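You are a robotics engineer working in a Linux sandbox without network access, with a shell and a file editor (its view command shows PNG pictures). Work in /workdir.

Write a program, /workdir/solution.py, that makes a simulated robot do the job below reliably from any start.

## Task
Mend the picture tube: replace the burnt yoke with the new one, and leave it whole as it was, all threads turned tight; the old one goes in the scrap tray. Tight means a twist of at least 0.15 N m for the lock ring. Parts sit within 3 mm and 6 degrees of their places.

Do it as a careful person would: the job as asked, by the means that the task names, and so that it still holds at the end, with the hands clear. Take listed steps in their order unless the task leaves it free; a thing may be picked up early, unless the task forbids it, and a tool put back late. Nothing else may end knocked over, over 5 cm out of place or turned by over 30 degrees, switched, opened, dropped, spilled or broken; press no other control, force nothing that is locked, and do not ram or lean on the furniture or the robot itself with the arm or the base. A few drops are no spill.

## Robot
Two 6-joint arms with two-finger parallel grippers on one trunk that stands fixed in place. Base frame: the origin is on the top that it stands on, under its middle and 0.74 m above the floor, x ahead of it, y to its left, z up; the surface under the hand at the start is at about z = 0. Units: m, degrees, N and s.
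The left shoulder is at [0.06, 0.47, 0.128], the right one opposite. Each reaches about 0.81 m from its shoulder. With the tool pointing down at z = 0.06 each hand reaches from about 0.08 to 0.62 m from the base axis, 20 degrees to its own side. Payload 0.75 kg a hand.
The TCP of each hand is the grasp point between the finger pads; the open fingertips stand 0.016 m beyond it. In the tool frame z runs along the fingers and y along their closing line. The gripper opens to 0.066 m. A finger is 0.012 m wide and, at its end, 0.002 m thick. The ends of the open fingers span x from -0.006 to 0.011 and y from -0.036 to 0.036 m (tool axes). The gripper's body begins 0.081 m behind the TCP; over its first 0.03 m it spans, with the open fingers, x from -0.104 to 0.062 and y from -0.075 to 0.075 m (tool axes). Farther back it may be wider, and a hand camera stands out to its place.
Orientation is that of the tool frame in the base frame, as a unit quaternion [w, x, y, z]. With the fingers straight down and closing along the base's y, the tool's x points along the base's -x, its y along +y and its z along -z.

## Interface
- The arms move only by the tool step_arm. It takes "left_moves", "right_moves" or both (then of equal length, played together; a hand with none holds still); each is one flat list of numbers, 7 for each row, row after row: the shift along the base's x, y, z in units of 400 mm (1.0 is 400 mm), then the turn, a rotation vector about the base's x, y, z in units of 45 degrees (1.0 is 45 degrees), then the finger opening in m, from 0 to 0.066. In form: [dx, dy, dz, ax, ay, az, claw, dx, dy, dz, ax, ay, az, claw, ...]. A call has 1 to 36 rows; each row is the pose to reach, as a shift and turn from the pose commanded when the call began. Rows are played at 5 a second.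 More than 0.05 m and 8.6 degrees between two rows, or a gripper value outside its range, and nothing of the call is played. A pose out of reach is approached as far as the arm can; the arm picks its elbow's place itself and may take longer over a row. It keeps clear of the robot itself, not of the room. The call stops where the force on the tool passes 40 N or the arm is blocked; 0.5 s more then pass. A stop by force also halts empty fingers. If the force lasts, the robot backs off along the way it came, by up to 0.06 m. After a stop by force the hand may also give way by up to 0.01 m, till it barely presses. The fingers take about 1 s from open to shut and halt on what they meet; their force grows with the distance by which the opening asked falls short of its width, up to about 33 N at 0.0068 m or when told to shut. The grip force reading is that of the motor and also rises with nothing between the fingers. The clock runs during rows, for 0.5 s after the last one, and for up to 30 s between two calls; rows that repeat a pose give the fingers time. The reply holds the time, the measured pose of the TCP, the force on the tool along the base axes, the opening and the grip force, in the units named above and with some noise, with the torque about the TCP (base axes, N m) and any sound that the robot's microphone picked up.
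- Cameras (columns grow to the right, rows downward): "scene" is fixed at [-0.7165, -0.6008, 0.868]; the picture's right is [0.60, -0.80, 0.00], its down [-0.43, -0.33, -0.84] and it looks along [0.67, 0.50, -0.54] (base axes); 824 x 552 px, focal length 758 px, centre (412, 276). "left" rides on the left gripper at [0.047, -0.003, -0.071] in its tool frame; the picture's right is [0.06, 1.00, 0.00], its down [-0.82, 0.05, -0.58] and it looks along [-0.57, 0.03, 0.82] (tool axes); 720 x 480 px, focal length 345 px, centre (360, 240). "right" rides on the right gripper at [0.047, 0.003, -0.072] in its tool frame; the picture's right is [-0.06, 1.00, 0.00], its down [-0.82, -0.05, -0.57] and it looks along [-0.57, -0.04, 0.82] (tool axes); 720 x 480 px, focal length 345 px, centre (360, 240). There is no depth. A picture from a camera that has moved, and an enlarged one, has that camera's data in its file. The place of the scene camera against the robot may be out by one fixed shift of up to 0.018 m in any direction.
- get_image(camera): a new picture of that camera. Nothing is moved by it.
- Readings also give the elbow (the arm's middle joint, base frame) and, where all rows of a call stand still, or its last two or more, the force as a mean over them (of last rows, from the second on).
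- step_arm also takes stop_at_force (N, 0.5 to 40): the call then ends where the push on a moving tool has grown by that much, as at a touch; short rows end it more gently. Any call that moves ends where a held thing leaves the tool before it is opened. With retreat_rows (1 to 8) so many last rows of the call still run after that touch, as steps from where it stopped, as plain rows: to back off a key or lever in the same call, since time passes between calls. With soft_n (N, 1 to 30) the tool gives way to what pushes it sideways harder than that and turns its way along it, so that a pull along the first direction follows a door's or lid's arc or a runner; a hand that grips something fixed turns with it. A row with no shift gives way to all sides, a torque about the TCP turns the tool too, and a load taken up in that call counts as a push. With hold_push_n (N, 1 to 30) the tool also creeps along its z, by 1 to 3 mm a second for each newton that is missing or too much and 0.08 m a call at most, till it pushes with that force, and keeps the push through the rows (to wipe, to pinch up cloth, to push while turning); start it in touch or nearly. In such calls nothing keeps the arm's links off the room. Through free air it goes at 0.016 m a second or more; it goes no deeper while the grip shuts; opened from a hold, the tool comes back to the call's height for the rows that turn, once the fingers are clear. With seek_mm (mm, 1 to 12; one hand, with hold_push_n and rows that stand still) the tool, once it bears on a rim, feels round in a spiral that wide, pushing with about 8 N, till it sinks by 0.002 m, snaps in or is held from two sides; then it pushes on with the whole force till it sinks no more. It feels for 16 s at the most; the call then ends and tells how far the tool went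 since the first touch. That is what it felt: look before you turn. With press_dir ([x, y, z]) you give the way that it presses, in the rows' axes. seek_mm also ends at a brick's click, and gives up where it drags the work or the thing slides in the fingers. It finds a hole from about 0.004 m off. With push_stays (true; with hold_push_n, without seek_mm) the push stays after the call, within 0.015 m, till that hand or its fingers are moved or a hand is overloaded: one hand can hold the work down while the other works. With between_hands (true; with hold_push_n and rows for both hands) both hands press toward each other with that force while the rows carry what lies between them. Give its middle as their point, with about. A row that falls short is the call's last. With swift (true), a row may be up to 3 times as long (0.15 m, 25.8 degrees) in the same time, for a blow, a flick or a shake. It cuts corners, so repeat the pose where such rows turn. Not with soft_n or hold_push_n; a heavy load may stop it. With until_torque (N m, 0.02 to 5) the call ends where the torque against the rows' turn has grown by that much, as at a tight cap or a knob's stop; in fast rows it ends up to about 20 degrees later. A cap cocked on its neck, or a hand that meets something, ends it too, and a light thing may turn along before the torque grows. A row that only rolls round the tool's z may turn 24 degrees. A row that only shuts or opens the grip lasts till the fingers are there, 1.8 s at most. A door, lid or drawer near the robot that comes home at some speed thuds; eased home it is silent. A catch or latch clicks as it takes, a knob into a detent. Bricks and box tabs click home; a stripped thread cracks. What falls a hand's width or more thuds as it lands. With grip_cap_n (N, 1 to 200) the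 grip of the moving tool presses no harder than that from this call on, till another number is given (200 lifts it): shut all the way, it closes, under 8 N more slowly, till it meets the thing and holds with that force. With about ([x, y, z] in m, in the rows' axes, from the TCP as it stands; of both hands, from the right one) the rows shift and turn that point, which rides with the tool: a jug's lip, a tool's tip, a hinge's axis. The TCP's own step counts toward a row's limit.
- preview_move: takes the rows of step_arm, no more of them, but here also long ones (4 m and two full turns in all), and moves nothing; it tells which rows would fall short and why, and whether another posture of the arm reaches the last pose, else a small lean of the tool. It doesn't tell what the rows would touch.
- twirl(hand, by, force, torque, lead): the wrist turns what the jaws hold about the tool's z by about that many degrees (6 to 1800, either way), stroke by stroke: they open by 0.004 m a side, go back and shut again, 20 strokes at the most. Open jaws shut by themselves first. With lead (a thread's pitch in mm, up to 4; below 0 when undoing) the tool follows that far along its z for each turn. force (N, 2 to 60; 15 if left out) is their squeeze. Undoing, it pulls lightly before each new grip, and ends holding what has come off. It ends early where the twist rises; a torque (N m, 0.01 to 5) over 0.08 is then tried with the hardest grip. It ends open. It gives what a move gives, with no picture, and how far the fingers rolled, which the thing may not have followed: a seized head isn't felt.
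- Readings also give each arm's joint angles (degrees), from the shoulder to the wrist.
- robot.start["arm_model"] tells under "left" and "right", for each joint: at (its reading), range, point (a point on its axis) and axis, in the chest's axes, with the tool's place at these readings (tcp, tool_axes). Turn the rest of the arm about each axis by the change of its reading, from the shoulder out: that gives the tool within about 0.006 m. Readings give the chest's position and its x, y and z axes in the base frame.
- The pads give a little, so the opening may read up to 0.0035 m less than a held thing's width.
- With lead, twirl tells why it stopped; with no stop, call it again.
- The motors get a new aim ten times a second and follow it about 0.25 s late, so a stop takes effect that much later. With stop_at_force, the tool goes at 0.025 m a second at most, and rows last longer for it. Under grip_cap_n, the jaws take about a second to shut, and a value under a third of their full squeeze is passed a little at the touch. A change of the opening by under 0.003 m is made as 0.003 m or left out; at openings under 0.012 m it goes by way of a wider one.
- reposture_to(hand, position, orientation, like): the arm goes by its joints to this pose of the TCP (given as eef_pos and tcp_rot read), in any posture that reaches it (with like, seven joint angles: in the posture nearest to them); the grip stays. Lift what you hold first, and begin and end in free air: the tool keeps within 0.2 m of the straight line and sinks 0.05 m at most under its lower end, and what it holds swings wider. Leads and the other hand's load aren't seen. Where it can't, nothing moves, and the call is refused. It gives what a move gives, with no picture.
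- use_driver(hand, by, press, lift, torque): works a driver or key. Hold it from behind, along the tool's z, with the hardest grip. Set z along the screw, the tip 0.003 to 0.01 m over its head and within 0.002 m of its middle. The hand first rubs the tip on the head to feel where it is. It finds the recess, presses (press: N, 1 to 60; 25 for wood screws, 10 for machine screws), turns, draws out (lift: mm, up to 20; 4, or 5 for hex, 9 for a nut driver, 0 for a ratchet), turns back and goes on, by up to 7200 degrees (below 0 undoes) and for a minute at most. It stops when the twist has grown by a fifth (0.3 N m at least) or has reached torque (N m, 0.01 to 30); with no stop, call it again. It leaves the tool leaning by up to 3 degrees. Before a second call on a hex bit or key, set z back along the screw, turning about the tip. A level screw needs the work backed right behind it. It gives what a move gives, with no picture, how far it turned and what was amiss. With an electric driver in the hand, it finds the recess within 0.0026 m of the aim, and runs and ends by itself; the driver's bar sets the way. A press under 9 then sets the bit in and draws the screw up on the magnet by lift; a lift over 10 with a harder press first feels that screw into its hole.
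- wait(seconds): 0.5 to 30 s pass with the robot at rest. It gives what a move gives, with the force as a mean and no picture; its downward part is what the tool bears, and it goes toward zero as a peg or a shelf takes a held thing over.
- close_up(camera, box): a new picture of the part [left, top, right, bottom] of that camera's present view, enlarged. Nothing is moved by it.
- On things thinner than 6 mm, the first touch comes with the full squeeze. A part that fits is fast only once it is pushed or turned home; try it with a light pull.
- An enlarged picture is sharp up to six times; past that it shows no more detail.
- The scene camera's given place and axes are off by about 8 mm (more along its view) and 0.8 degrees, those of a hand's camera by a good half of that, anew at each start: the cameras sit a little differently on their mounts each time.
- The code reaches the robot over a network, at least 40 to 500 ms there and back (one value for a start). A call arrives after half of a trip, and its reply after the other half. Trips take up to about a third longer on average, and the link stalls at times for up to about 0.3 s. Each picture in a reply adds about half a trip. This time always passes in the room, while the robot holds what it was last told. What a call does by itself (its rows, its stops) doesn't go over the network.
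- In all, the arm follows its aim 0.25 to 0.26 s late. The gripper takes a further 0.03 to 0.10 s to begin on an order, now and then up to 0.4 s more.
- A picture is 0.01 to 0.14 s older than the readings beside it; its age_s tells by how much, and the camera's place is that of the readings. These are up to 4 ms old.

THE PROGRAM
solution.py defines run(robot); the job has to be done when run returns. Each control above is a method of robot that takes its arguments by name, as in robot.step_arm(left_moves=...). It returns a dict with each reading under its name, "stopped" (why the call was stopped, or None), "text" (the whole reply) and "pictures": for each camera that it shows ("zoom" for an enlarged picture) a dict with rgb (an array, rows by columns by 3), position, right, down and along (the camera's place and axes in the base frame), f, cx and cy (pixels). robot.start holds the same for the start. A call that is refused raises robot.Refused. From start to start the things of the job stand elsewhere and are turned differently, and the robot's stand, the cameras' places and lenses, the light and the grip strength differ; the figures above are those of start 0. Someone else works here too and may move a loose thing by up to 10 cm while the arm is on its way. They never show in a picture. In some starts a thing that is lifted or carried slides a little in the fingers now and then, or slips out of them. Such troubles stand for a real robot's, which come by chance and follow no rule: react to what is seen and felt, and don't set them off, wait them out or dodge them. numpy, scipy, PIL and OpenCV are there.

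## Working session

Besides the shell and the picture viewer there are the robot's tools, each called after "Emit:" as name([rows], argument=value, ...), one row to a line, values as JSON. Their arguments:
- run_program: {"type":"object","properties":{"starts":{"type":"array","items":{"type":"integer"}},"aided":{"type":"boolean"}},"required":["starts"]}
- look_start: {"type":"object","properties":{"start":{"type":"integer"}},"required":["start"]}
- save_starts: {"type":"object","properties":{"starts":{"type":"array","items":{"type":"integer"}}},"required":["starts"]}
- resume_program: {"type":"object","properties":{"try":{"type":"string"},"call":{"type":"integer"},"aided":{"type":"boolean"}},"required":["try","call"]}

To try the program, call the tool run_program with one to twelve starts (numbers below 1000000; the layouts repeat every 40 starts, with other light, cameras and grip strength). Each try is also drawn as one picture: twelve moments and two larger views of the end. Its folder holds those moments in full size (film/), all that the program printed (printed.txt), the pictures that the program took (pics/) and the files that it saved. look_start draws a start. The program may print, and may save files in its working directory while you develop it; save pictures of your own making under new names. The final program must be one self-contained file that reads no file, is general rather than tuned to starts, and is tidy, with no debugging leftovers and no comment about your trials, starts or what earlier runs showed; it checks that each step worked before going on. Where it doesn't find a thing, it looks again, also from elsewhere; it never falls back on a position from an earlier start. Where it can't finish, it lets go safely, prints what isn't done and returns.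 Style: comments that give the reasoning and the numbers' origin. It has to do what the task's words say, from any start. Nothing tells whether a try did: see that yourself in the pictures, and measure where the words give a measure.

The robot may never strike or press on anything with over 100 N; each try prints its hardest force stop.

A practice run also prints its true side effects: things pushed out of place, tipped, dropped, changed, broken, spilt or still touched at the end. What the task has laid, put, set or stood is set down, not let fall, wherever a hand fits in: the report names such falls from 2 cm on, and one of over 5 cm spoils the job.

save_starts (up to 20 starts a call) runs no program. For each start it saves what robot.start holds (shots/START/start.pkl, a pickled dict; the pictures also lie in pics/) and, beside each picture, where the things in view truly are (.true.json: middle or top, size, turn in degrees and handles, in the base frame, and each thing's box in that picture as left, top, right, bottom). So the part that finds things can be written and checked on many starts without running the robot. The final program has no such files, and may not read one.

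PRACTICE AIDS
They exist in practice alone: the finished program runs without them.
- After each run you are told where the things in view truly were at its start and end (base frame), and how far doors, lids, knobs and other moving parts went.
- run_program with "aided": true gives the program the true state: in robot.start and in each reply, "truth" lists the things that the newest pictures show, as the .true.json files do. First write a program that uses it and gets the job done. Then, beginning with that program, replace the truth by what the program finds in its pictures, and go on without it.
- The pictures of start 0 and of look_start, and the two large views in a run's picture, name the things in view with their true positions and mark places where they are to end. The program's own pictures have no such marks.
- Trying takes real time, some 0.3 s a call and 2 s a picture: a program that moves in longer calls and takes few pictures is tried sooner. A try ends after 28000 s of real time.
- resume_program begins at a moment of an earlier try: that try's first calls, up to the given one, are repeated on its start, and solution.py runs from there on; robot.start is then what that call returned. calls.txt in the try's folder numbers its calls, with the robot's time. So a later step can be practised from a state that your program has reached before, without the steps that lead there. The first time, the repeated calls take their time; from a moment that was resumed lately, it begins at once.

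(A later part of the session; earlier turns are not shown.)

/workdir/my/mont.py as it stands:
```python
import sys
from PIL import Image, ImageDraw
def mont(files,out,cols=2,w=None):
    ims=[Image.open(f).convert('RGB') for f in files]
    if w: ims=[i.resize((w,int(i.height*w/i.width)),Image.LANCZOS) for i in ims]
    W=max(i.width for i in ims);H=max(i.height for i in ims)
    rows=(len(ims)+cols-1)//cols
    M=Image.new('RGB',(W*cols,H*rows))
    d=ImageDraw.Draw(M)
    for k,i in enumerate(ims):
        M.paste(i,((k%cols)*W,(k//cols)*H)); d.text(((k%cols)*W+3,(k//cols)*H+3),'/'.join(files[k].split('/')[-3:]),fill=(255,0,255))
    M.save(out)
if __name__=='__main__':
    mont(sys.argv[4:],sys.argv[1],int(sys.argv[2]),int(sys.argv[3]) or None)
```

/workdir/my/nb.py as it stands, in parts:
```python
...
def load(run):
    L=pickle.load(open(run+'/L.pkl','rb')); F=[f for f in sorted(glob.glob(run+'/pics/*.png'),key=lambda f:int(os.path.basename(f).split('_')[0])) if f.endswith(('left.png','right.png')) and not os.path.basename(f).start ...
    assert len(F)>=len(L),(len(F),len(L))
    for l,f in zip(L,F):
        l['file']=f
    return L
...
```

```bash
cd /workdir; cat src/x1.py; cat my/last.sh; cat my/f4.py; ls runs/015_start4 runs/015_start4/pics runs/013_start0/pics | head -150; cat shots/0/pics/*scene*.true.json | head -120
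```

```text
STAND=[(box(-100,100,-85.2,85.2,0,10),'wood')]+[(apply(upright([sx*.075,sy*.061,0],45*sx*sy),box(-12,12,-7,7,10,40)),None) for sx in (-1,1) for sy in (-1,1)]+[(np.vstack([screen_outline(71.25,56.2,5.26,42),disc(30,85)]),'dark')]
def up(m,z): return [(p+[0,0,z*MM],t) for p,t in m]
BOARD=[(drum(13,0,11),None),(box(-23,23,-23,23,11.4,13),'green'),(box(-5.8,5.8,-21.9,-16.3,13,16.2),'yellow'),(box(-13,13,-11,15,23.9,24),'light')]
BURNT=[(drum(28,0,4),None),(drum(21,0,38),None),(box(-10,10,-25.4,-20.7,20,35.5),'yellow')]
def RING(c): return [(box(-25,25,-3.5,3.5,2,6),None),(drum(19.2,0,8),c)]
LOCK=[(drum(17.6,0,12,sides=12),'light')]
TUBE=STAND+up(BURNT,85)+up(RING('red'),129)+up(RING('green'),137)+up(RING('blue'),145)+up(LOCK,153)+[(drum(13,165,174),None)]+up(BOARD,174)
def hand(p,yaw): return upright(p,yaw)@DOWN
def main(robot):
    a=Arm(robot,'right'); t=tr(robot,'neck board'); y=tr(robot,'new yoke'); tube=upright([*t['centre'][:2],0],t['yaw']); c=tube[:3,3]
    r=robot.preview_move(right_moves=[0,0,0,0,0,0,.066]); log(r.keys(),r['text']); log('tcp',a.tcp[:3,3]*1e3,turn_of(a.tcp[:3,:3]@DOWN[:3,:3]))
    r=robot.preview_move(right_moves=[2,0,0,0,0,0,.066]); log(r['text'])
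    log('fingers',a.find_fingers(a.look()),a.mount[:3,3]*1e3)
    S=[]
    for d,yaw in (((0,-.08,.33),90),((-.0,-.02,.25),0),((.03,-.12,.22),130),((0,-.03,.25),170)):
        a.swing(a.posture(hand(c+d,yaw))); v=a.look()
        m=max((Match(v,TUBE,about(v.pose[:3,3],turn(w))@tube,10,3,(24,16,10,6,4,2.5),pivot=v.pose[:3,3]) for w in [(0,0,0),(3,0,0),(-3,0,0),(0,3,0),(0,-3,0)]),key=lambda m:m.hits.sum())
        log('share',m.share,m.hits); S.append((a.joints,m)); t0=time.time(); mount=a.mount
        tb=a.calibrate(S,tube,False); log('offs',a.offsets,a.shift*1e3,mmdeg(gap(tb,tube)),'rms',[round(float(np.std(m.misses(tb,a.pose_at(j)@a.mount))),2) for j,m in S],time.time()-t0)
        if len(S)<4: a.mount=mount
        tube=tb
    c=tube[:3,3]; rng=np.random.default_rng(1)
    def st(T):
        n=CALLS[0]; e=mmdeg(gap(T,a.pose)); a.settle(T); log('first',e,'after',CALLS[0]-n,mmdeg(gap(T,a.pose)))
    for i in range(6):
        T=hand(c+[0,-.01,.25]+rng.uniform(-1,1,3)*.008,90+rng.uniform(-20,20)); a.swing(a.posture(T)); st(T)
    v=a.look(); m=Match(v,TUBE,tube,3,.5,(6,4,2.5),pivot=c+[0,0,.17]); log('tube top seen',m.share,mmdeg(gap(raised(np.eye(4),0)@m.pose@frame([0,0,.18]),tube@frame([0,0,.18]))))
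    log(a.lag_up,a.lag_down)
    # straightness of a descent beside the tube
    p=np.array([.33,-.56,.25]); a.swing(a.posture(hand(p,0))); st(hand(p,0))
    for z in (.24,.22,.2,.18,.15,.12,.15,.18,.25):
        T=hand([*p[:2],z],0); a.line(T,4); log('z',z,mmdeg(gap(T,a.pose)),a.force)
    # wobble of a spin
    a.swing(a.posture(hand(p,130))); T0=a.pose
    for k in range(4):
        A=a.aim; a.play([A@upright(yaw=d) for d in (20,40,60,60)]); g=gap(a.pose@upright(yaw=-60*(k+1)),T0); log('spin',mmdeg(g),a.torque)
    a.play([raised(a.aim,-3*k) for k in range(1,8)],stop_at_force=0.5); log('stopped',a.stopped)
    a.swing(a.posture(hand(p,130))); T0=a.pose
    for k in range(4):
        A=a.aim; a.play([A@upright(yaw=d) for d in (20,40,60,60)]); g=gap(a.pose@upright(yaw=-60*(k+1)),T0); log('spin',mmdeg(g),a.torque)
    # the new yoke from all sides
    yc=np.array([*y['centre'][:2],0])
    for yaw,back,z in ((0,0,.10),(90,0,.085),(-90,0.0,.10),(60,.06,.09),(0,-.03,.09),(-40,-.05,.09)):
        T=upright(yc+[0,0,z],yaw)@frame([-back,0,0])@DOWN
        a.line(raised(a.pose,max(0,.16-a.pose[2,3])*1e3)); q=a.posture(raised(T,70))
        if q is None: log('no',yaw); continue
        a.swing(q); a.line(T); a.look('yoke')
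    a.line(raised(a.pose,150))
def run(robot):
    try: main(Spy(robot))
    finally: pickle.dump(PICS,open('L.pkl','wb'))
cd /workdir; R=$(ls -d runs/* | tail -1); echo $R; cat $R/log.txt | tr -s ' '; ls $R/pics/*.png | xargs -n1 basename | sed 's/.png//' | tr '\n' ' '; tail -1 $R/calls.txt; date
exec(open('/workdir/my/nb.py').read())
ims=[]; SV=pickle.load(open('my/sv1.pkl','rb')); items=[]
def tray(d): return [(box(-d['a'],d['a'],-d['b'],d['b'],0,d['h']),'red')]
D=dict(a=62,b=57,h=30)
for s in (1,2,3,4,15,22):
    L=[l for l in pickle.load(open(f'runs/014_start{s}/L.pkl','rb')) if l['tag']=='survey']; t=pickle.load(open(f'runs/014_start{s}/M.pkl','rb'))[2]; T0=upright([*t['centre'][:2],0],t['yaw'])
    for i,l in enumerate(L):
        v=oldview(l); X=SV[s][0][i]['X']; v.pose=X@v.pose; v.cover=[apply(X,c) for c in v.cover]
        if i in (3,5,8,9) and s in (3,22) or i in (14,16) and s in (1,2,3,4):
            S=apply(T0,np.vstack([screen_outline(100+k,85+k,8,0) for k in (12,24)]))
            m=bare_table(v,S); im=v.raw.copy(); im[m]=im[m]*[.6,1,.6]; ims.append(cv2.resize(im,(480,320),interpolation=cv2.INTER_AREA))
        if (s in(15,22) and i in (8,9)) or (s<5 and i in(13,17)):
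            c=[.21,-.33,0] if s>10 else [.09,.23,0]
            m=Match(v,tray(D),upright(c,0),(8,8,1),(.5,.5,2),(12,8,5,3)); m2=Match(v,tray(D),upright(c,90),(8,8,1),(.5,.5,2),(12,8,5,3))
            if m2.hits[0]>20: items.append(dict(view=v,model=tray,T=m2.pose,sd=((3,3,1),(.3,.3,1))))
bundle(items,D,list(D),2)
tile(ims,'my/a.png',4)
runs/013_start0/pics:
172_zoom.json
172_zoom.png
174_scene.json
174_scene.png
179_right.json
179_right.png
182_right.json
182_right.png
183_zoom.json
183_zoom.png
195_right.json
195_right.png
211_right.json
211_right.png
215_right.json
215_right.png
227_right.json
227_right.png
238_right.json
238_right.png
249_right.json
249_right.png
260_right.json
260_right.png

runs/015_start4:
L.pkl
calls.txt
film
film.png
log.txt
pics
printed.txt
solution.py

runs/015_start4/pics:
000_left.json
000_left.png
000_right.json
000_right.png
000_scene.json
000_scene.png
003_right.json
003_right.png
005_right.json
005_right.png
008_right.json
008_right.png
011_right.json
011_right.png
013_right.json
013_right.png
048_right.json
048_right.png
086_right.json
086_right.png
091_right.json
091_right.png
096_right.json
096_right.png
101_right.json
101_right.png
106_right.json
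106_right.png
110_right.json
110_right.png
{"time_s": 0.0, "things": [{"name": "new yoke", "centre": [0.143, -0.3, 0.022], "size": [0.056, 0.056, 0.044], "yaw": 108.0, "tilt": 0, "foot_top_z": [0.0, 0.044], "box": [582, 401, 620, 442]}, {"name": "red magnet ring", "centre": [0.17, -0.1, 0.133], "size": [0.05, 0.037, 0.008], "yaw": -90.0, "tilt": 0, "foot_top_z": [0.129, 0.137], "box": [492, 304, 520, 319]}, {"name": "green magnet ring", "centre": [0.17, -0.1, 0.141], "size": [0.05, 0.037, 0.008], "yaw": -90.0, "tilt": 0, "foot_top_z": [0.137, 0.145], "box": [492, 300, 520, 315]}, {"name": "blue magnet ring", "centre": [0.17, -0.1, 0.149], "size": [0.05, 0.037, 0.008], "yaw": -90.0, "tilt": 0, "foot_top_z": [0.145, 0.153], "box": [492, 296, 520, 311]}, {"name": "lock ring", "centre": [0.17, -0.1, 0.159], "size": [0.034, 0.034, 0.012], "yaw": -90.0, "tilt": 0, "foot_top_z": [0.153, 0.165], "box": [495, 290, 517, 306]}, {"name": "neck board", "centre": [0.17, -0.1, 0.186], "size": [0.046, 0.046, 0.024], "yaw": -90.0, "tilt": 0, "foot_top_z": [0.174, 0.198], "box": [487, 271, 527, 295]}, {"name": "burnt yoke", "centre": [0.17, -0.1, 0.107], "size": [0.056, 0.056, 0.044], "yaw": -90.0, "tilt": 0, "foot_top_z": [0.085, 0.129], "box": [487, 312, 522, 344]}, {"name": "scrap", "top": [0.09, 0.23, 0.004], "size": [0.12, 0.11], "yaw": -90.0}, {"name": "leaflet", "centre": [0.423, -0.032, 0.133], "size": [0.42, 0.193, 0.265], "yaw": -105.0, "tilt": 0, "foot_top_z": [0.0, 0.265], "box": [436, 133, 664, 364]}, {"name": "green peg", "centre": [0.37, 0.24, 0.008], "size": [0.074, 0.021, 0.016], "yaw": -169.0, "tilt": 0, "foot_top_z": [0.0, 0.016], "box": [403, 250, 425, 273]}, {"name": "wire reel", "centre": [0.585, 0.42, 0.015], "size": [0.054, 0.054, 0.03], "yaw": -86.0, "tilt": 0, "foot_top_z":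 [0.0, 0.03], "box": [398, 189, 420, 209]}]}
```

View /workdir/start0/pics/000_scene.png

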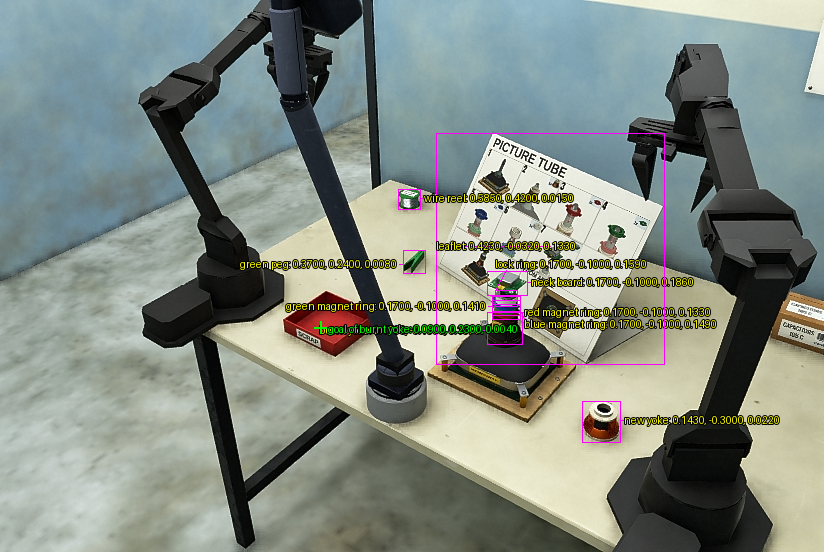

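View /workdir/start0/pics/000_right.png

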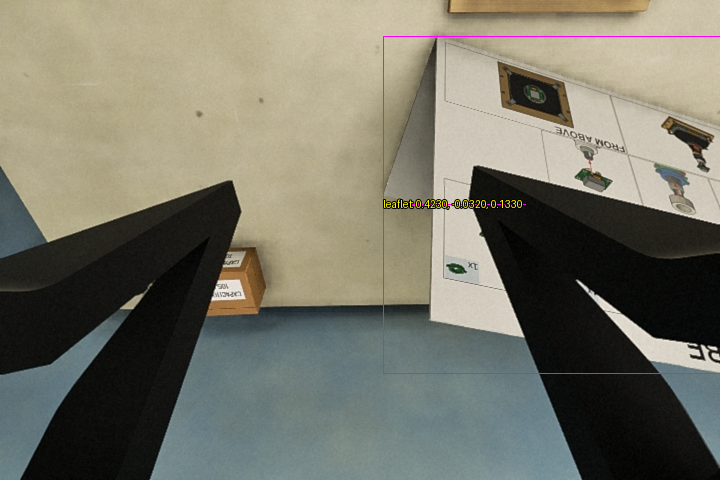

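```bash
cd /workdir; python3 my/mont.py my/a.png 3 640 runs/013_start0/pics/1{72_zoom,79_right,82_right,95_right}.png runs/015_start4/pics/0{05,08,11,13,86}_right.png; ls runs/014_start3/pics | head -80 | tr '\n' ' '; cat my/sv1.py
```

```text
000_left.json 000_left.png 000_right.json 000_right.png 000_scene.json 000_scene.png 001_right.json 001_right.png 003_right.json 003_right.png 006_right.json 006_right.png 008_right.json 008_right.png 011_right.json 011_right.png 013_right.json 013_right.png 016_right.json 016_right.png 018_right.json 018_right.png 021_right.json 021_right.png 023_right.json 023_right.png 026_right.json 026_right.png 028_right.json 028_right.png 031_right.json 031_right.png 034_right.json 034_right.png 079_left.json 079_left.png 081_left.json 081_left.png 084_left.json 084_left.png 086_left.json 086_left.png 088_left.json 088_left.png 091_left.json 091_left.png import sys; sys.path.insert(0,'my')
from ba import *
import ba1
src=open('my/lib1.py').read()
exec(src[src.index('DOWN=np.diag'):src.index('class Hand')])
TUBE=STAND+up(BURNT,85)+up(RING('red'),129)+up(RING('green'),137)+up(RING('blue'),145)+up(LOCK,153)+[(drum(13,165,174),None)]+up(BOARD,174)
out={}
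for s in (1,2,3,4,15,22):
    L=pickle.load(open(f'runs/014_start{s}/L.pkl','rb')); M,am,t=pickle.load(open(f'runs/014_start{s}/M.pkl','rb'))
    T0=frame([*t['centre'][:2],0],yawed(t['yaw'])); rows=[]
    for side in ('right','left'):
      E=np.eye(3); first=True
      for l in L:
        if l['tag']!='survey' or l['side']!=side: continue
        v=View(l['pic'],l['shift']); tool=View(l['pic']).T@inv(mount(side)); cov=[apply(tool,c) for c in both(FINGER,l['w'])]
        best=None
        cands=[E]+[turn([a,b,c]) for a,b,c in [(0,0,0),(3,0,0),(-3,0,0),(0,3,0),(0,-3,0),(0,0,4),(0,0,-4),(3,3,0),(-3,-3,0),(3,-3,0),(-3,3,0)]]
        for R in cands:
            P=frame(tool[:3,3]); Tg=P@frame(R=R.T)@inv(P)@T0
            T,q,info=fit(v,TUBE,Tg,10,3,(24,16,12,8,5,3,2.5),cover=cov,pivot=tool[:3,3])
            if best is None or q>best[1]: best=T,q,info
            if q>0.6: break
        T,q,info=best
        if info is None: continue
        X=T0@inv(T); p=tool[:3,3]
        if q>0.5: E=X[:3,:3]
        print(s,side,'q',l['q'][[0,1,3,4,5,6]],'tcp',p*1e3,'true-read',(apply(X,p)-p)*1e3,'rot',turn_of(X[:3,:3]),'%.2f'%q,info['good'].sum(), np.sqrt(np.diag(info['cov'])[:3])*1e3)
        rows.append(dict(side=side,q=l['q'],tool=tool,X=X,fit=q,n=info['good'].sum(),T=l['T']))
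    out[s]=(rows,am)
pickle.dump(out,open('my/sv1.pkl','wb'))
```

View /workdir/my/a.png

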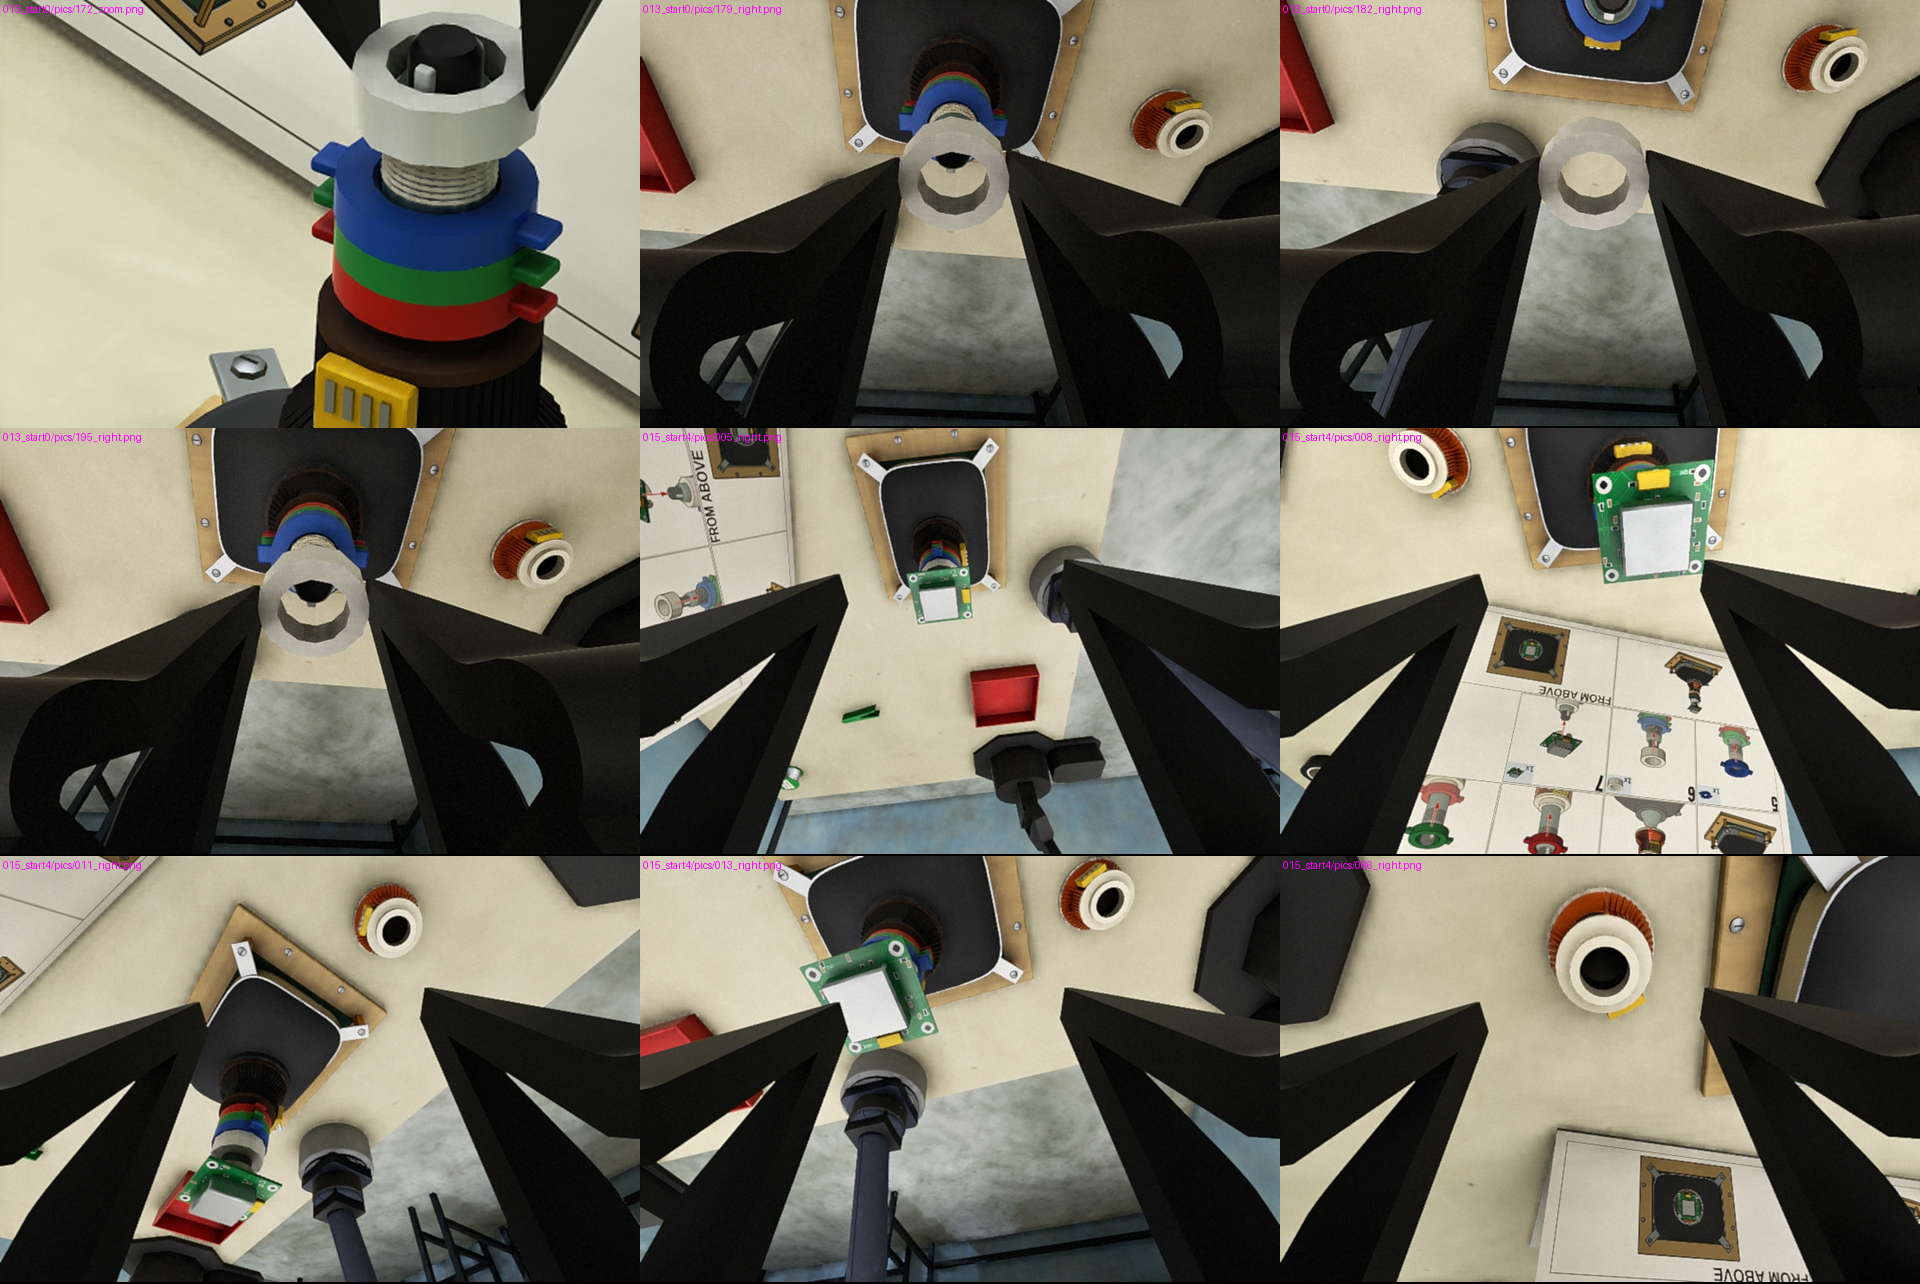

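```bash
cd /workdir; awk '/^def main|^def run/{p=1} p' runs/013_start0/solution.py | head -60; cat runs/013_start0/log.txt 2>/dev/null | tr -s ' ' | cut -c1-200 | tail -50; tail -30 runs/013_start0/printed.txt | cut -c1-200
```

```text
def run(robot):
    try: main(robot)
    finally: pickle.dump(PICS,open('L.pkl','wb'))
import pickle
def resume(robot,claw=0.0):
    robot.start=robot.wait(seconds=0.5)
    robot.scene=list(robot.get_image(camera='scene')['pictures'].values())[0]
    a=Hand(robot,'right'); a.claw=claw
    a.shift=np.array([[0.9999928438345075, -0.0037806360455891388, -0.00013809730273131124, 0.0018748851845258865], [0.00378068116712457, 0.9999927994231813, 0.0003279507613391435, 0.0003348704328249195], [0.00013685644588159253, -0.0003284705163406042, 0.9999999366887145, -0.0003142296806039613], [0.0, 0.0, 0.0, 1.0]])
    tube=np.array([[-0.05081352964723912, 0.998402340040957, -0.024713409427489095, 0.17702128081159937], [-0.9986457633938755, -0.05051819307423719, 0.01243187129831753, -0.10197728551924817], [0.011163532606347658, 0.02531164888456796, 0.9996172747459358, -0.0012413709554774865], [0.0, 0.0, 0.0, 1.0]])
    return a,tube
E0=turn([0.55,1.4,2.9])
def at0(x,y,tip,yaw):
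    # start 0 only: tube frame -> read pose
    T=tool_at(frame([.17,-.1,0],yawed(-90)),x,y,tip,yaw)
    return frame(T[:3,3]-np.array([-1,-0.7,1.5])*MM,E0.T@T[:3,:3])
REF=frame(np.array([.171,-.0993,-.0015]),yawed(-90))
def spin(a,deg,rise=0,step=20,**kw):
    z=a.T[:3,2]; n=int(np.ceil(abs(deg)/step)); rows=[]
    for k in list(range(1,n+1))+[n]:
        rows+=list(-z*rise*MM*k/n/0.4)+list(-z*deg*k/n/45)+[a.claw]
    return a.read(a.robot.step_arm(**{a.side+'_moves':[float(x) for x in rows]},**kw))
def trz(a,*n): return [(t['name'][:5],t['centre'],t['foot_top_z'],t['yaw'],t['tilt']) for t in a.truth or [] if any(k in t['name'] for k in n)]
def main(robot):
    a,tube=resume(robot,0.0)
    a.go(at0(0,0,175,-80),v=0.004); log(a.state(REF))
    a.go(at0(0,0,185,-80),v=0.004); a.go(at0(0,0,200,-80),v=0.004,n=2); a.look('held'); log(trz(a,'lock'))
    a.go(at0(0,-50,225,-80),n=2); a.look('held')
    scene_zoom(robot,[.17,-.1,.165],0.025)
    def tilt(): return np.degrees(a.T[:2,2])
    # free-air precession test
    log('tilt',tilt(),a.q)
    for d in (-90,-90,-90,90,90,90):
        spin(a,d); log('tilt',tilt(),a.q,a.M)
    a.go(at0(0,0,200,-80),n=4); a.look('held'); log(trz(a,'lock'))
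    for z in range(196,158,-3):
        a.go(at0(0,0,z,-80),v=0.004); log(z,a.state(REF))
        if a.F[2]>9: break
    a.look('held'); log(trz(a,'lock'))
    for i in range(8):
        for k in range(3):
            spin(a,-90,-0.3,until_torque=0.12); log('turn',a.q[-1],a.state(REF))
            if a.r['stopped']: break
        a.look('held'); log(trz(a,'lock','blue'))
        if a.r['stopped']: break
        a.rel(claw=0.046,hold=0); spin(a,270)
        z=[t['foot_top_z'][0] for t in a.truth if t['name']=='lock ring'][0]*1e3
        a.go(at0(0,0,z+4,-80),n=4,v=0.004); a.rel(claw=0,hold=0); a.rel([0,0,-0.001])
[('lock ', [0.171, -0.1, 0.198], [0.192, 0.204], 159.0, 1)]
 go 0 err [-0.7 0. -1.5] [ 0.1 -0.1 0.1]
196 p [ 0. 0.7 213.5] rot [ 1.6 0.4 -83. ] F [0.4 4.5 2.3] M [-0.16, -0.03, -0.03] w 32.8 g 32.9 t 264 
 go 0 err [-0.5 0.1 3.7] [ 0. -0.1 0.1]
193 p [ 0.1 0.5 205.3] rot [ 1.5 0.4 -83. ] F [1. 6.8 2.7] M [-0.16, 0.0, 0.01] w 32.8 g 32.8 t 265 
 go 0 err [-0.4 0.2 0.8] [ 0. -0.1 0.1]
190 p [ 0.2 0.4 205.2] rot [ 1.5 0.4 -83. ] F [1.9 3.1 0.1] M [-0.07, -0.02, 0.01] w 32.8 g 32.7 t 266 
 go 0 err [ 0.9 0.3 -1.7] [ 0. -0.1 0.1]
187 p [ 0.3 -0.9 204.7] rot [ 1.5 0.4 -83. ] F [2. 5.6 1.9] M [-0.18, 0.1, 0.03] w 32.8 g 33.1 t 268 
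 go 0 err [ 0.4 -0.9 -2.7] [-0.1 0. 0.1]
184 p [ -0.9 -0.4 202.7] rot [ 1.5 0.6 -83. ] F [0.8 4.2 2. ] M [-0.17, 0.1, -0.01] w 32.8 g 33.1 t 269 
 go 0 err [0.7 0.1 0. ] [-0.1 0. 0.1]
181 p [ 0.1 -0.7 197. ] rot [ 1.5 0.6 -83. ] F [0.9 4.4 2.1] M [-0.16, 0.07, 0.02] w 32.8 g 33.3 t 270 
 go 0 err [ 0.5 0.3 -1. ] [-0.1 0. -0.4]
178 p [ 0.3 -0.5 195. ] rot [ 1.5 0.6 -82.5] F [0.4 4.2 2.2] M [-0.19, 0.04, -0.01] w 32.8 g 33.3 t 271 
 go 0 err [-0.3 0.3 -0.9] [-0.2 0. -0.2]
175 p [ 0.3 0.3 191.9] rot [ 1.4 0.7 -82.7] F [0.4 4.6 2.4] M [-0.17, 0.04, 0.01] w 32.8 g 33.2 t 273 
 go 0 err [-0.1 0.8 -1.2] [-0.2 0. 0.3]
172 p [ 0.8 0.1 189.2] rot [ 1.4 0.7 -83.2] F [1.9 3.2 1.8] M [-0.17, 0.1, -0.01] w 32.8 g 33.0 t 274 
 go 0 err [-0.2 0.9 -2.6] [-0.3 0. -0.2]
169 p [ 0.9 0.2 187.6] rot [ 1.3 0.8 -82.7] F [-0.7 0.7 1.9] M [-0.12, 0.01, -0.04] w 32.8 g 32.9 t 275 
 go 0 err [-0.2 -0.2 -2.3] [-0.2 0.1 0.2]
166 p [ -0.2 0.2 184.3] rot [ 1.5 0.8 -83.1] F [-0.8 -0.5 2.2] M [-0.14, 0.08, 0.02] w 32.8 g 33.2 t 276 
 go 0 err [ 0.2 0.1 -0.3] [-0.1 0.1 0.1]
163 p [ 0.1 -0.2 179.3] rot [ 1.6 0.7 -83. ] F [-1.1 -4.1 5.3] M [0.14, -0.04, -0.05] w 32.8 g 33.0 t 278 
 go 0 err [ 0.2 0.1 -3.3] [-0.1 0.3 -0. ]
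160 p [ 0.1 -0.2 179.3] rot [ 1.7 0.8 -82.9] F [-0.6 -2.4 14.6] M [-0.24, 0.11, -0.09] w 32.8 g 33.1 t 279 
[('lock ', [0.17, -0.1, 0.163], [0.157, 0.169], 159.0, 0)]
turn -23.4 p [ 0.1 -0.2 178.9] rot [ 0.9 2.6 -172.1] F [ 0.5 -1.1 15.4] M [-0.37, 0.15, 0.06] w 32.8 g 33.2 t 281 
turn 67.0 p [ -0.1 -0.2 178.4] rot [ 0.9 -2. 97.6] F [-0.6 -2.1 13.5] M [-0.31, 0.06, 0.0] w 32.8 g 33.0 t 283 
turn 156.9 p [ 0. -0.1 177.6] rot [ 1.9 -0.7 7.5] F [-0.5 -2.2 12. ] M [-0.27, 0.26, 0.03] w 32.8 g 33.7 t 285 
[('blue ', [0.17, -0.1, 0.149], [0.145, 0.153], -88.0, 0), ('lock ', [0.17, -0.1, 0.162], [0.156, 0.168], -110.0, 0)]
 go 3 err [-0.3 -0.5 -0.1] [-0.1 0. -0.2]
turn -22.1 p [ 0.1 -0.4 176.4] rot [ 1.6 3.8 -172.7] F [ 1.2 6.2 -7.3] M [0.31, 0.33, 0.05] w 32.8 g 33.2 t 299 
turn 67.8 p [ -0.2 -0.9 176.2] rot [-0.1 -3.9 97.5] F [ 0.1 3.5 -6. ] M [0.2, -0.02, 0.05] w 32.9 g 32.9 t 300 
turn 158.5 p [ -1. -0.4 176.5] rot [ 2.8 -3.2 7.3] F [ 2.1 4.6 -5.9] M [0.37, 0.25, 0.05] w 32.8 g 33.1 t 302 
[('blue ', [0.17, -0.1, 0.149], [0.145, 0.153], -88.0, 0), ('lock ', [0.17, -0.1, 0.161], [0.155, 0.167], -19.0, 0)]
 go 2 err [ 0. -0.1 0.7] [0.1 0. 0.1]
turn -21.5 p [ 0.2 -0.4 174.4] rot [ 3.3 4.3 -172.9] F [ 0.6 1.3 -6.8] M [0.36, 0.33, 0.1] w 32.9 g 32.9 t 315 
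turn 68.6 p [ -0.4 -1.1 174.7] rot [-0.6 -5.3 97.4] F [-0.6 1.6 -9.3] M [0.5, -0.03, 0.11] w 33.0 g 33.3 t 317 
turn 158.9 p [ -1.6 -0.7 175.6] rot [ 3.3 -4.9 7.5] F [ 2.3 1. -6.7] M [0.37, 0.29, 0.05] w 32.9 g 32.6 t 319 
[('blue ', [0.17, -0.1, 0.149], [0.145, 0.153], -88.0, 0), ('lock ', [0.17, -0.1, 0.16], [0.154, 0.166], 72.0, 0)]
 go 2 err [-0.3 0.1 -0.4] [-0.1 -0.1 -0.2]
turn -22.5 p [ -0.1 -0.6 174.4] rot [ 2. 3.9 -172.2] F [ 2. 5. -7.] M [0.41, 0.29, 0.07] w 32.9 g 33.1 t 331 
turn 67.8 p [ -0.3 -0.8 174.4] rot [ 0.1 -4.1 97.7] F [ 0.8 5.3 -6.6] M [0.23, -0.04, 0.08] w 32.9 g 33.2 t 333 
turn 158.0 p [ -0.8 -0.7 174.8] rot [ 2.8 -3.5 7.9] F [ 2.2 3.4 -5.7] M [0.37, 0.33, 0.15] w 32.9 g 32.4 t 335 
[('blue ', [0.17, -0.1, 0.149], [0.145, 0.153], -93.0, 0), ('lock ', [0.17, -0.1, 0.159], [0.153, 0.165], 162.0, 0)]
 go 3 err [-0.7 0.3 -1. ] [-0.3 0. -0. ]
turn -103.4 p [ 0. 0.4 174. ] rot [ 1.3 1.1 -92.3] F [-1. -0.8 -0.8] M [-0.06, -0.14, -0.3] w 32.8 g 33.1 t 348 stopped in row 3 (right hand): the torque grew by the amount asked; the commanded pose i
[('blue ', [0.17, -0.1, 0.149], [0.145, 0.153], -93.0, 0), ('lock ', [0.17, -0.1, 0.159], [0.153, 0.165], 151.0, 0)]
```

```bash
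cd /workdir; cat > my/g1.py <<'E'
import json,glob,pickle,numpy as np,cv2
ims=[]
for s in range(40):
    th={}
    for f in glob.glob(f'shots/{s}/pics/*.true.json'):
        for t in json.load(open(f))['things']: th[t['name']]=t
    st=pickle.load(open(f'shots/{s}/start.pkl','rb'))
    im=np.full((200,300,3),255,np.uint8); P=lambda x,y:(int(150-y*210),int(175-x*210))
    for sy in(-1,1): cv2.circle(im,P(.06,.47*sy),21,(0,0,0),1)
    cv2.circle(im,P(0,0),10,(0,0,0),-1)
    for sd in('left','right'): cv2.drawMarker(im,P(*st[sd+'_eef_pos'][:2]),(255,0,255),cv2.MARKER_CROSS,8)
    for n,t in th.items():
        c=t.get('centre',t.get('top')); sz=t['size']
        if n=='neck board': sz=[.2,.17]
        elif 'ring' in n or n=='burnt yoke': continue
        a=np.radians(t['yaw']); R=np.array([[np.cos(a),-np.sin(a)],[np.sin(a),np.cos(a)]])
        pts=[P(*(c[:2]+R@[sz[0]/2*i,sz[1]/2*j])) for i,j in((1,1),(1,-1),(-1,-1),(-1,1))]
        cv2.polylines(im,[np.array(pts)],True,{'scrap':(0,0,255),'new yoke':(0,128,255),'leaflet':(255,0,0),'neck board':(0,128,0)}.get(n,(120,120,120)),1)
    cv2.putText(im,str(s),(3,14),0,.5,(0,0,0)); cv2.rectangle(im,(0,0),(299,199),(200,200,200)); ims.append(im)
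    if s in(15,22,36): print(s,[(n,t.get('centre'),t['size'],t['yaw']) for n,t in th.items() if 'ring' not in n])
cv2.imwrite('my/a.png',np.vstack([np.hstack(ims[i:i+5]) for i in range(0,40,5)]))
print(st['arm_model']['right'])
E
python3 my/g1.py
```

```text
15 [('new yoke', [0.227, 0.232, 0.022], [0.056, 0.056, 0.044], -47.0), ('neck board', [0.13, 0.0, 0.186], [0.046, 0.046, 0.024], 90.0), ('burnt yoke', [0.13, 0.0, 0.107], [0.056, 0.056, 0.044], 90.0), ('scrap', None, [0.12, 0.11], 90.0), ('scrap tray', [0.21, -0.33, 0.015], [0.13, 0.12, 0.03], 90.0)]
22 [('new yoke', [0.273, 0.251, 0.022], [0.056, 0.056, 0.044], -129.0), ('neck board', [0.13, 0.0, 0.186], [0.046, 0.046, 0.024], 90.0), ('burnt yoke', [0.13, 0.0, 0.107], [0.056, 0.056, 0.044], 90.0), ('scrap', None, [0.12, 0.11], 90.0), ('scrap tray', [0.21, -0.33, 0.015], [0.13, 0.12, 0.03], 90.0)]
36 [('new yoke', [0.257, 0.324, 0.022], [0.056, 0.056, 0.044], 144.0), ('neck board', [0.13, 0.0, 0.186], [0.046, 0.046, 0.024], 90.0), ('burnt yoke', [0.13, 0.0, 0.107], [0.056, 0.056, 0.044], 90.0), ('scrap', None, [0.12, 0.11], 90.0), ('scrap tray', [0.21, -0.33, 0.015], [0.13, 0.12, 0.03], 90.0)]
{'at': [35.69, -13.18, 0.0, 80.39, -0.06, 113.25, 35.67], 'range': [[-175.0, 175.0], [-104.0, 70.0], [0.0, 0.0], [2.0, 178.0], [-175.0, 175.0], [-105.0, 126.0], [-175.0, 175.0]], 'point': [[0.06, -0.47, -0.048], [0.06, -0.47, 0.0], [0.06, -0.47, 0.0], [0.0515, -0.4761, 0.3057], [0.2013, -0.3685, 0.3832], [0.2762, -0.3147, 0.4219], [0.2755, -0.3153, 0.3172]], 'axis': [[0.0, 0.0, 1.0], [-0.5834, 0.8122, 0.0], [0.0, 0.0, 0.0], [-0.5834, 0.8122, 0.0], [0.7488, 0.5379, 0.3873], [-0.5831, 0.8124, -0.001], [-0.006, -0.0055, -1.0]], 'slides': [False, False, False, False, False, False, False], 'tcp': [0.2751, -0.3158, 0.2222], 'tool_axes':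 [[-1.0, 0.0008, 0.0052], [0.0007, 1.0, -0.0055], [-0.0052, -0.0055, -1.0]]}
```

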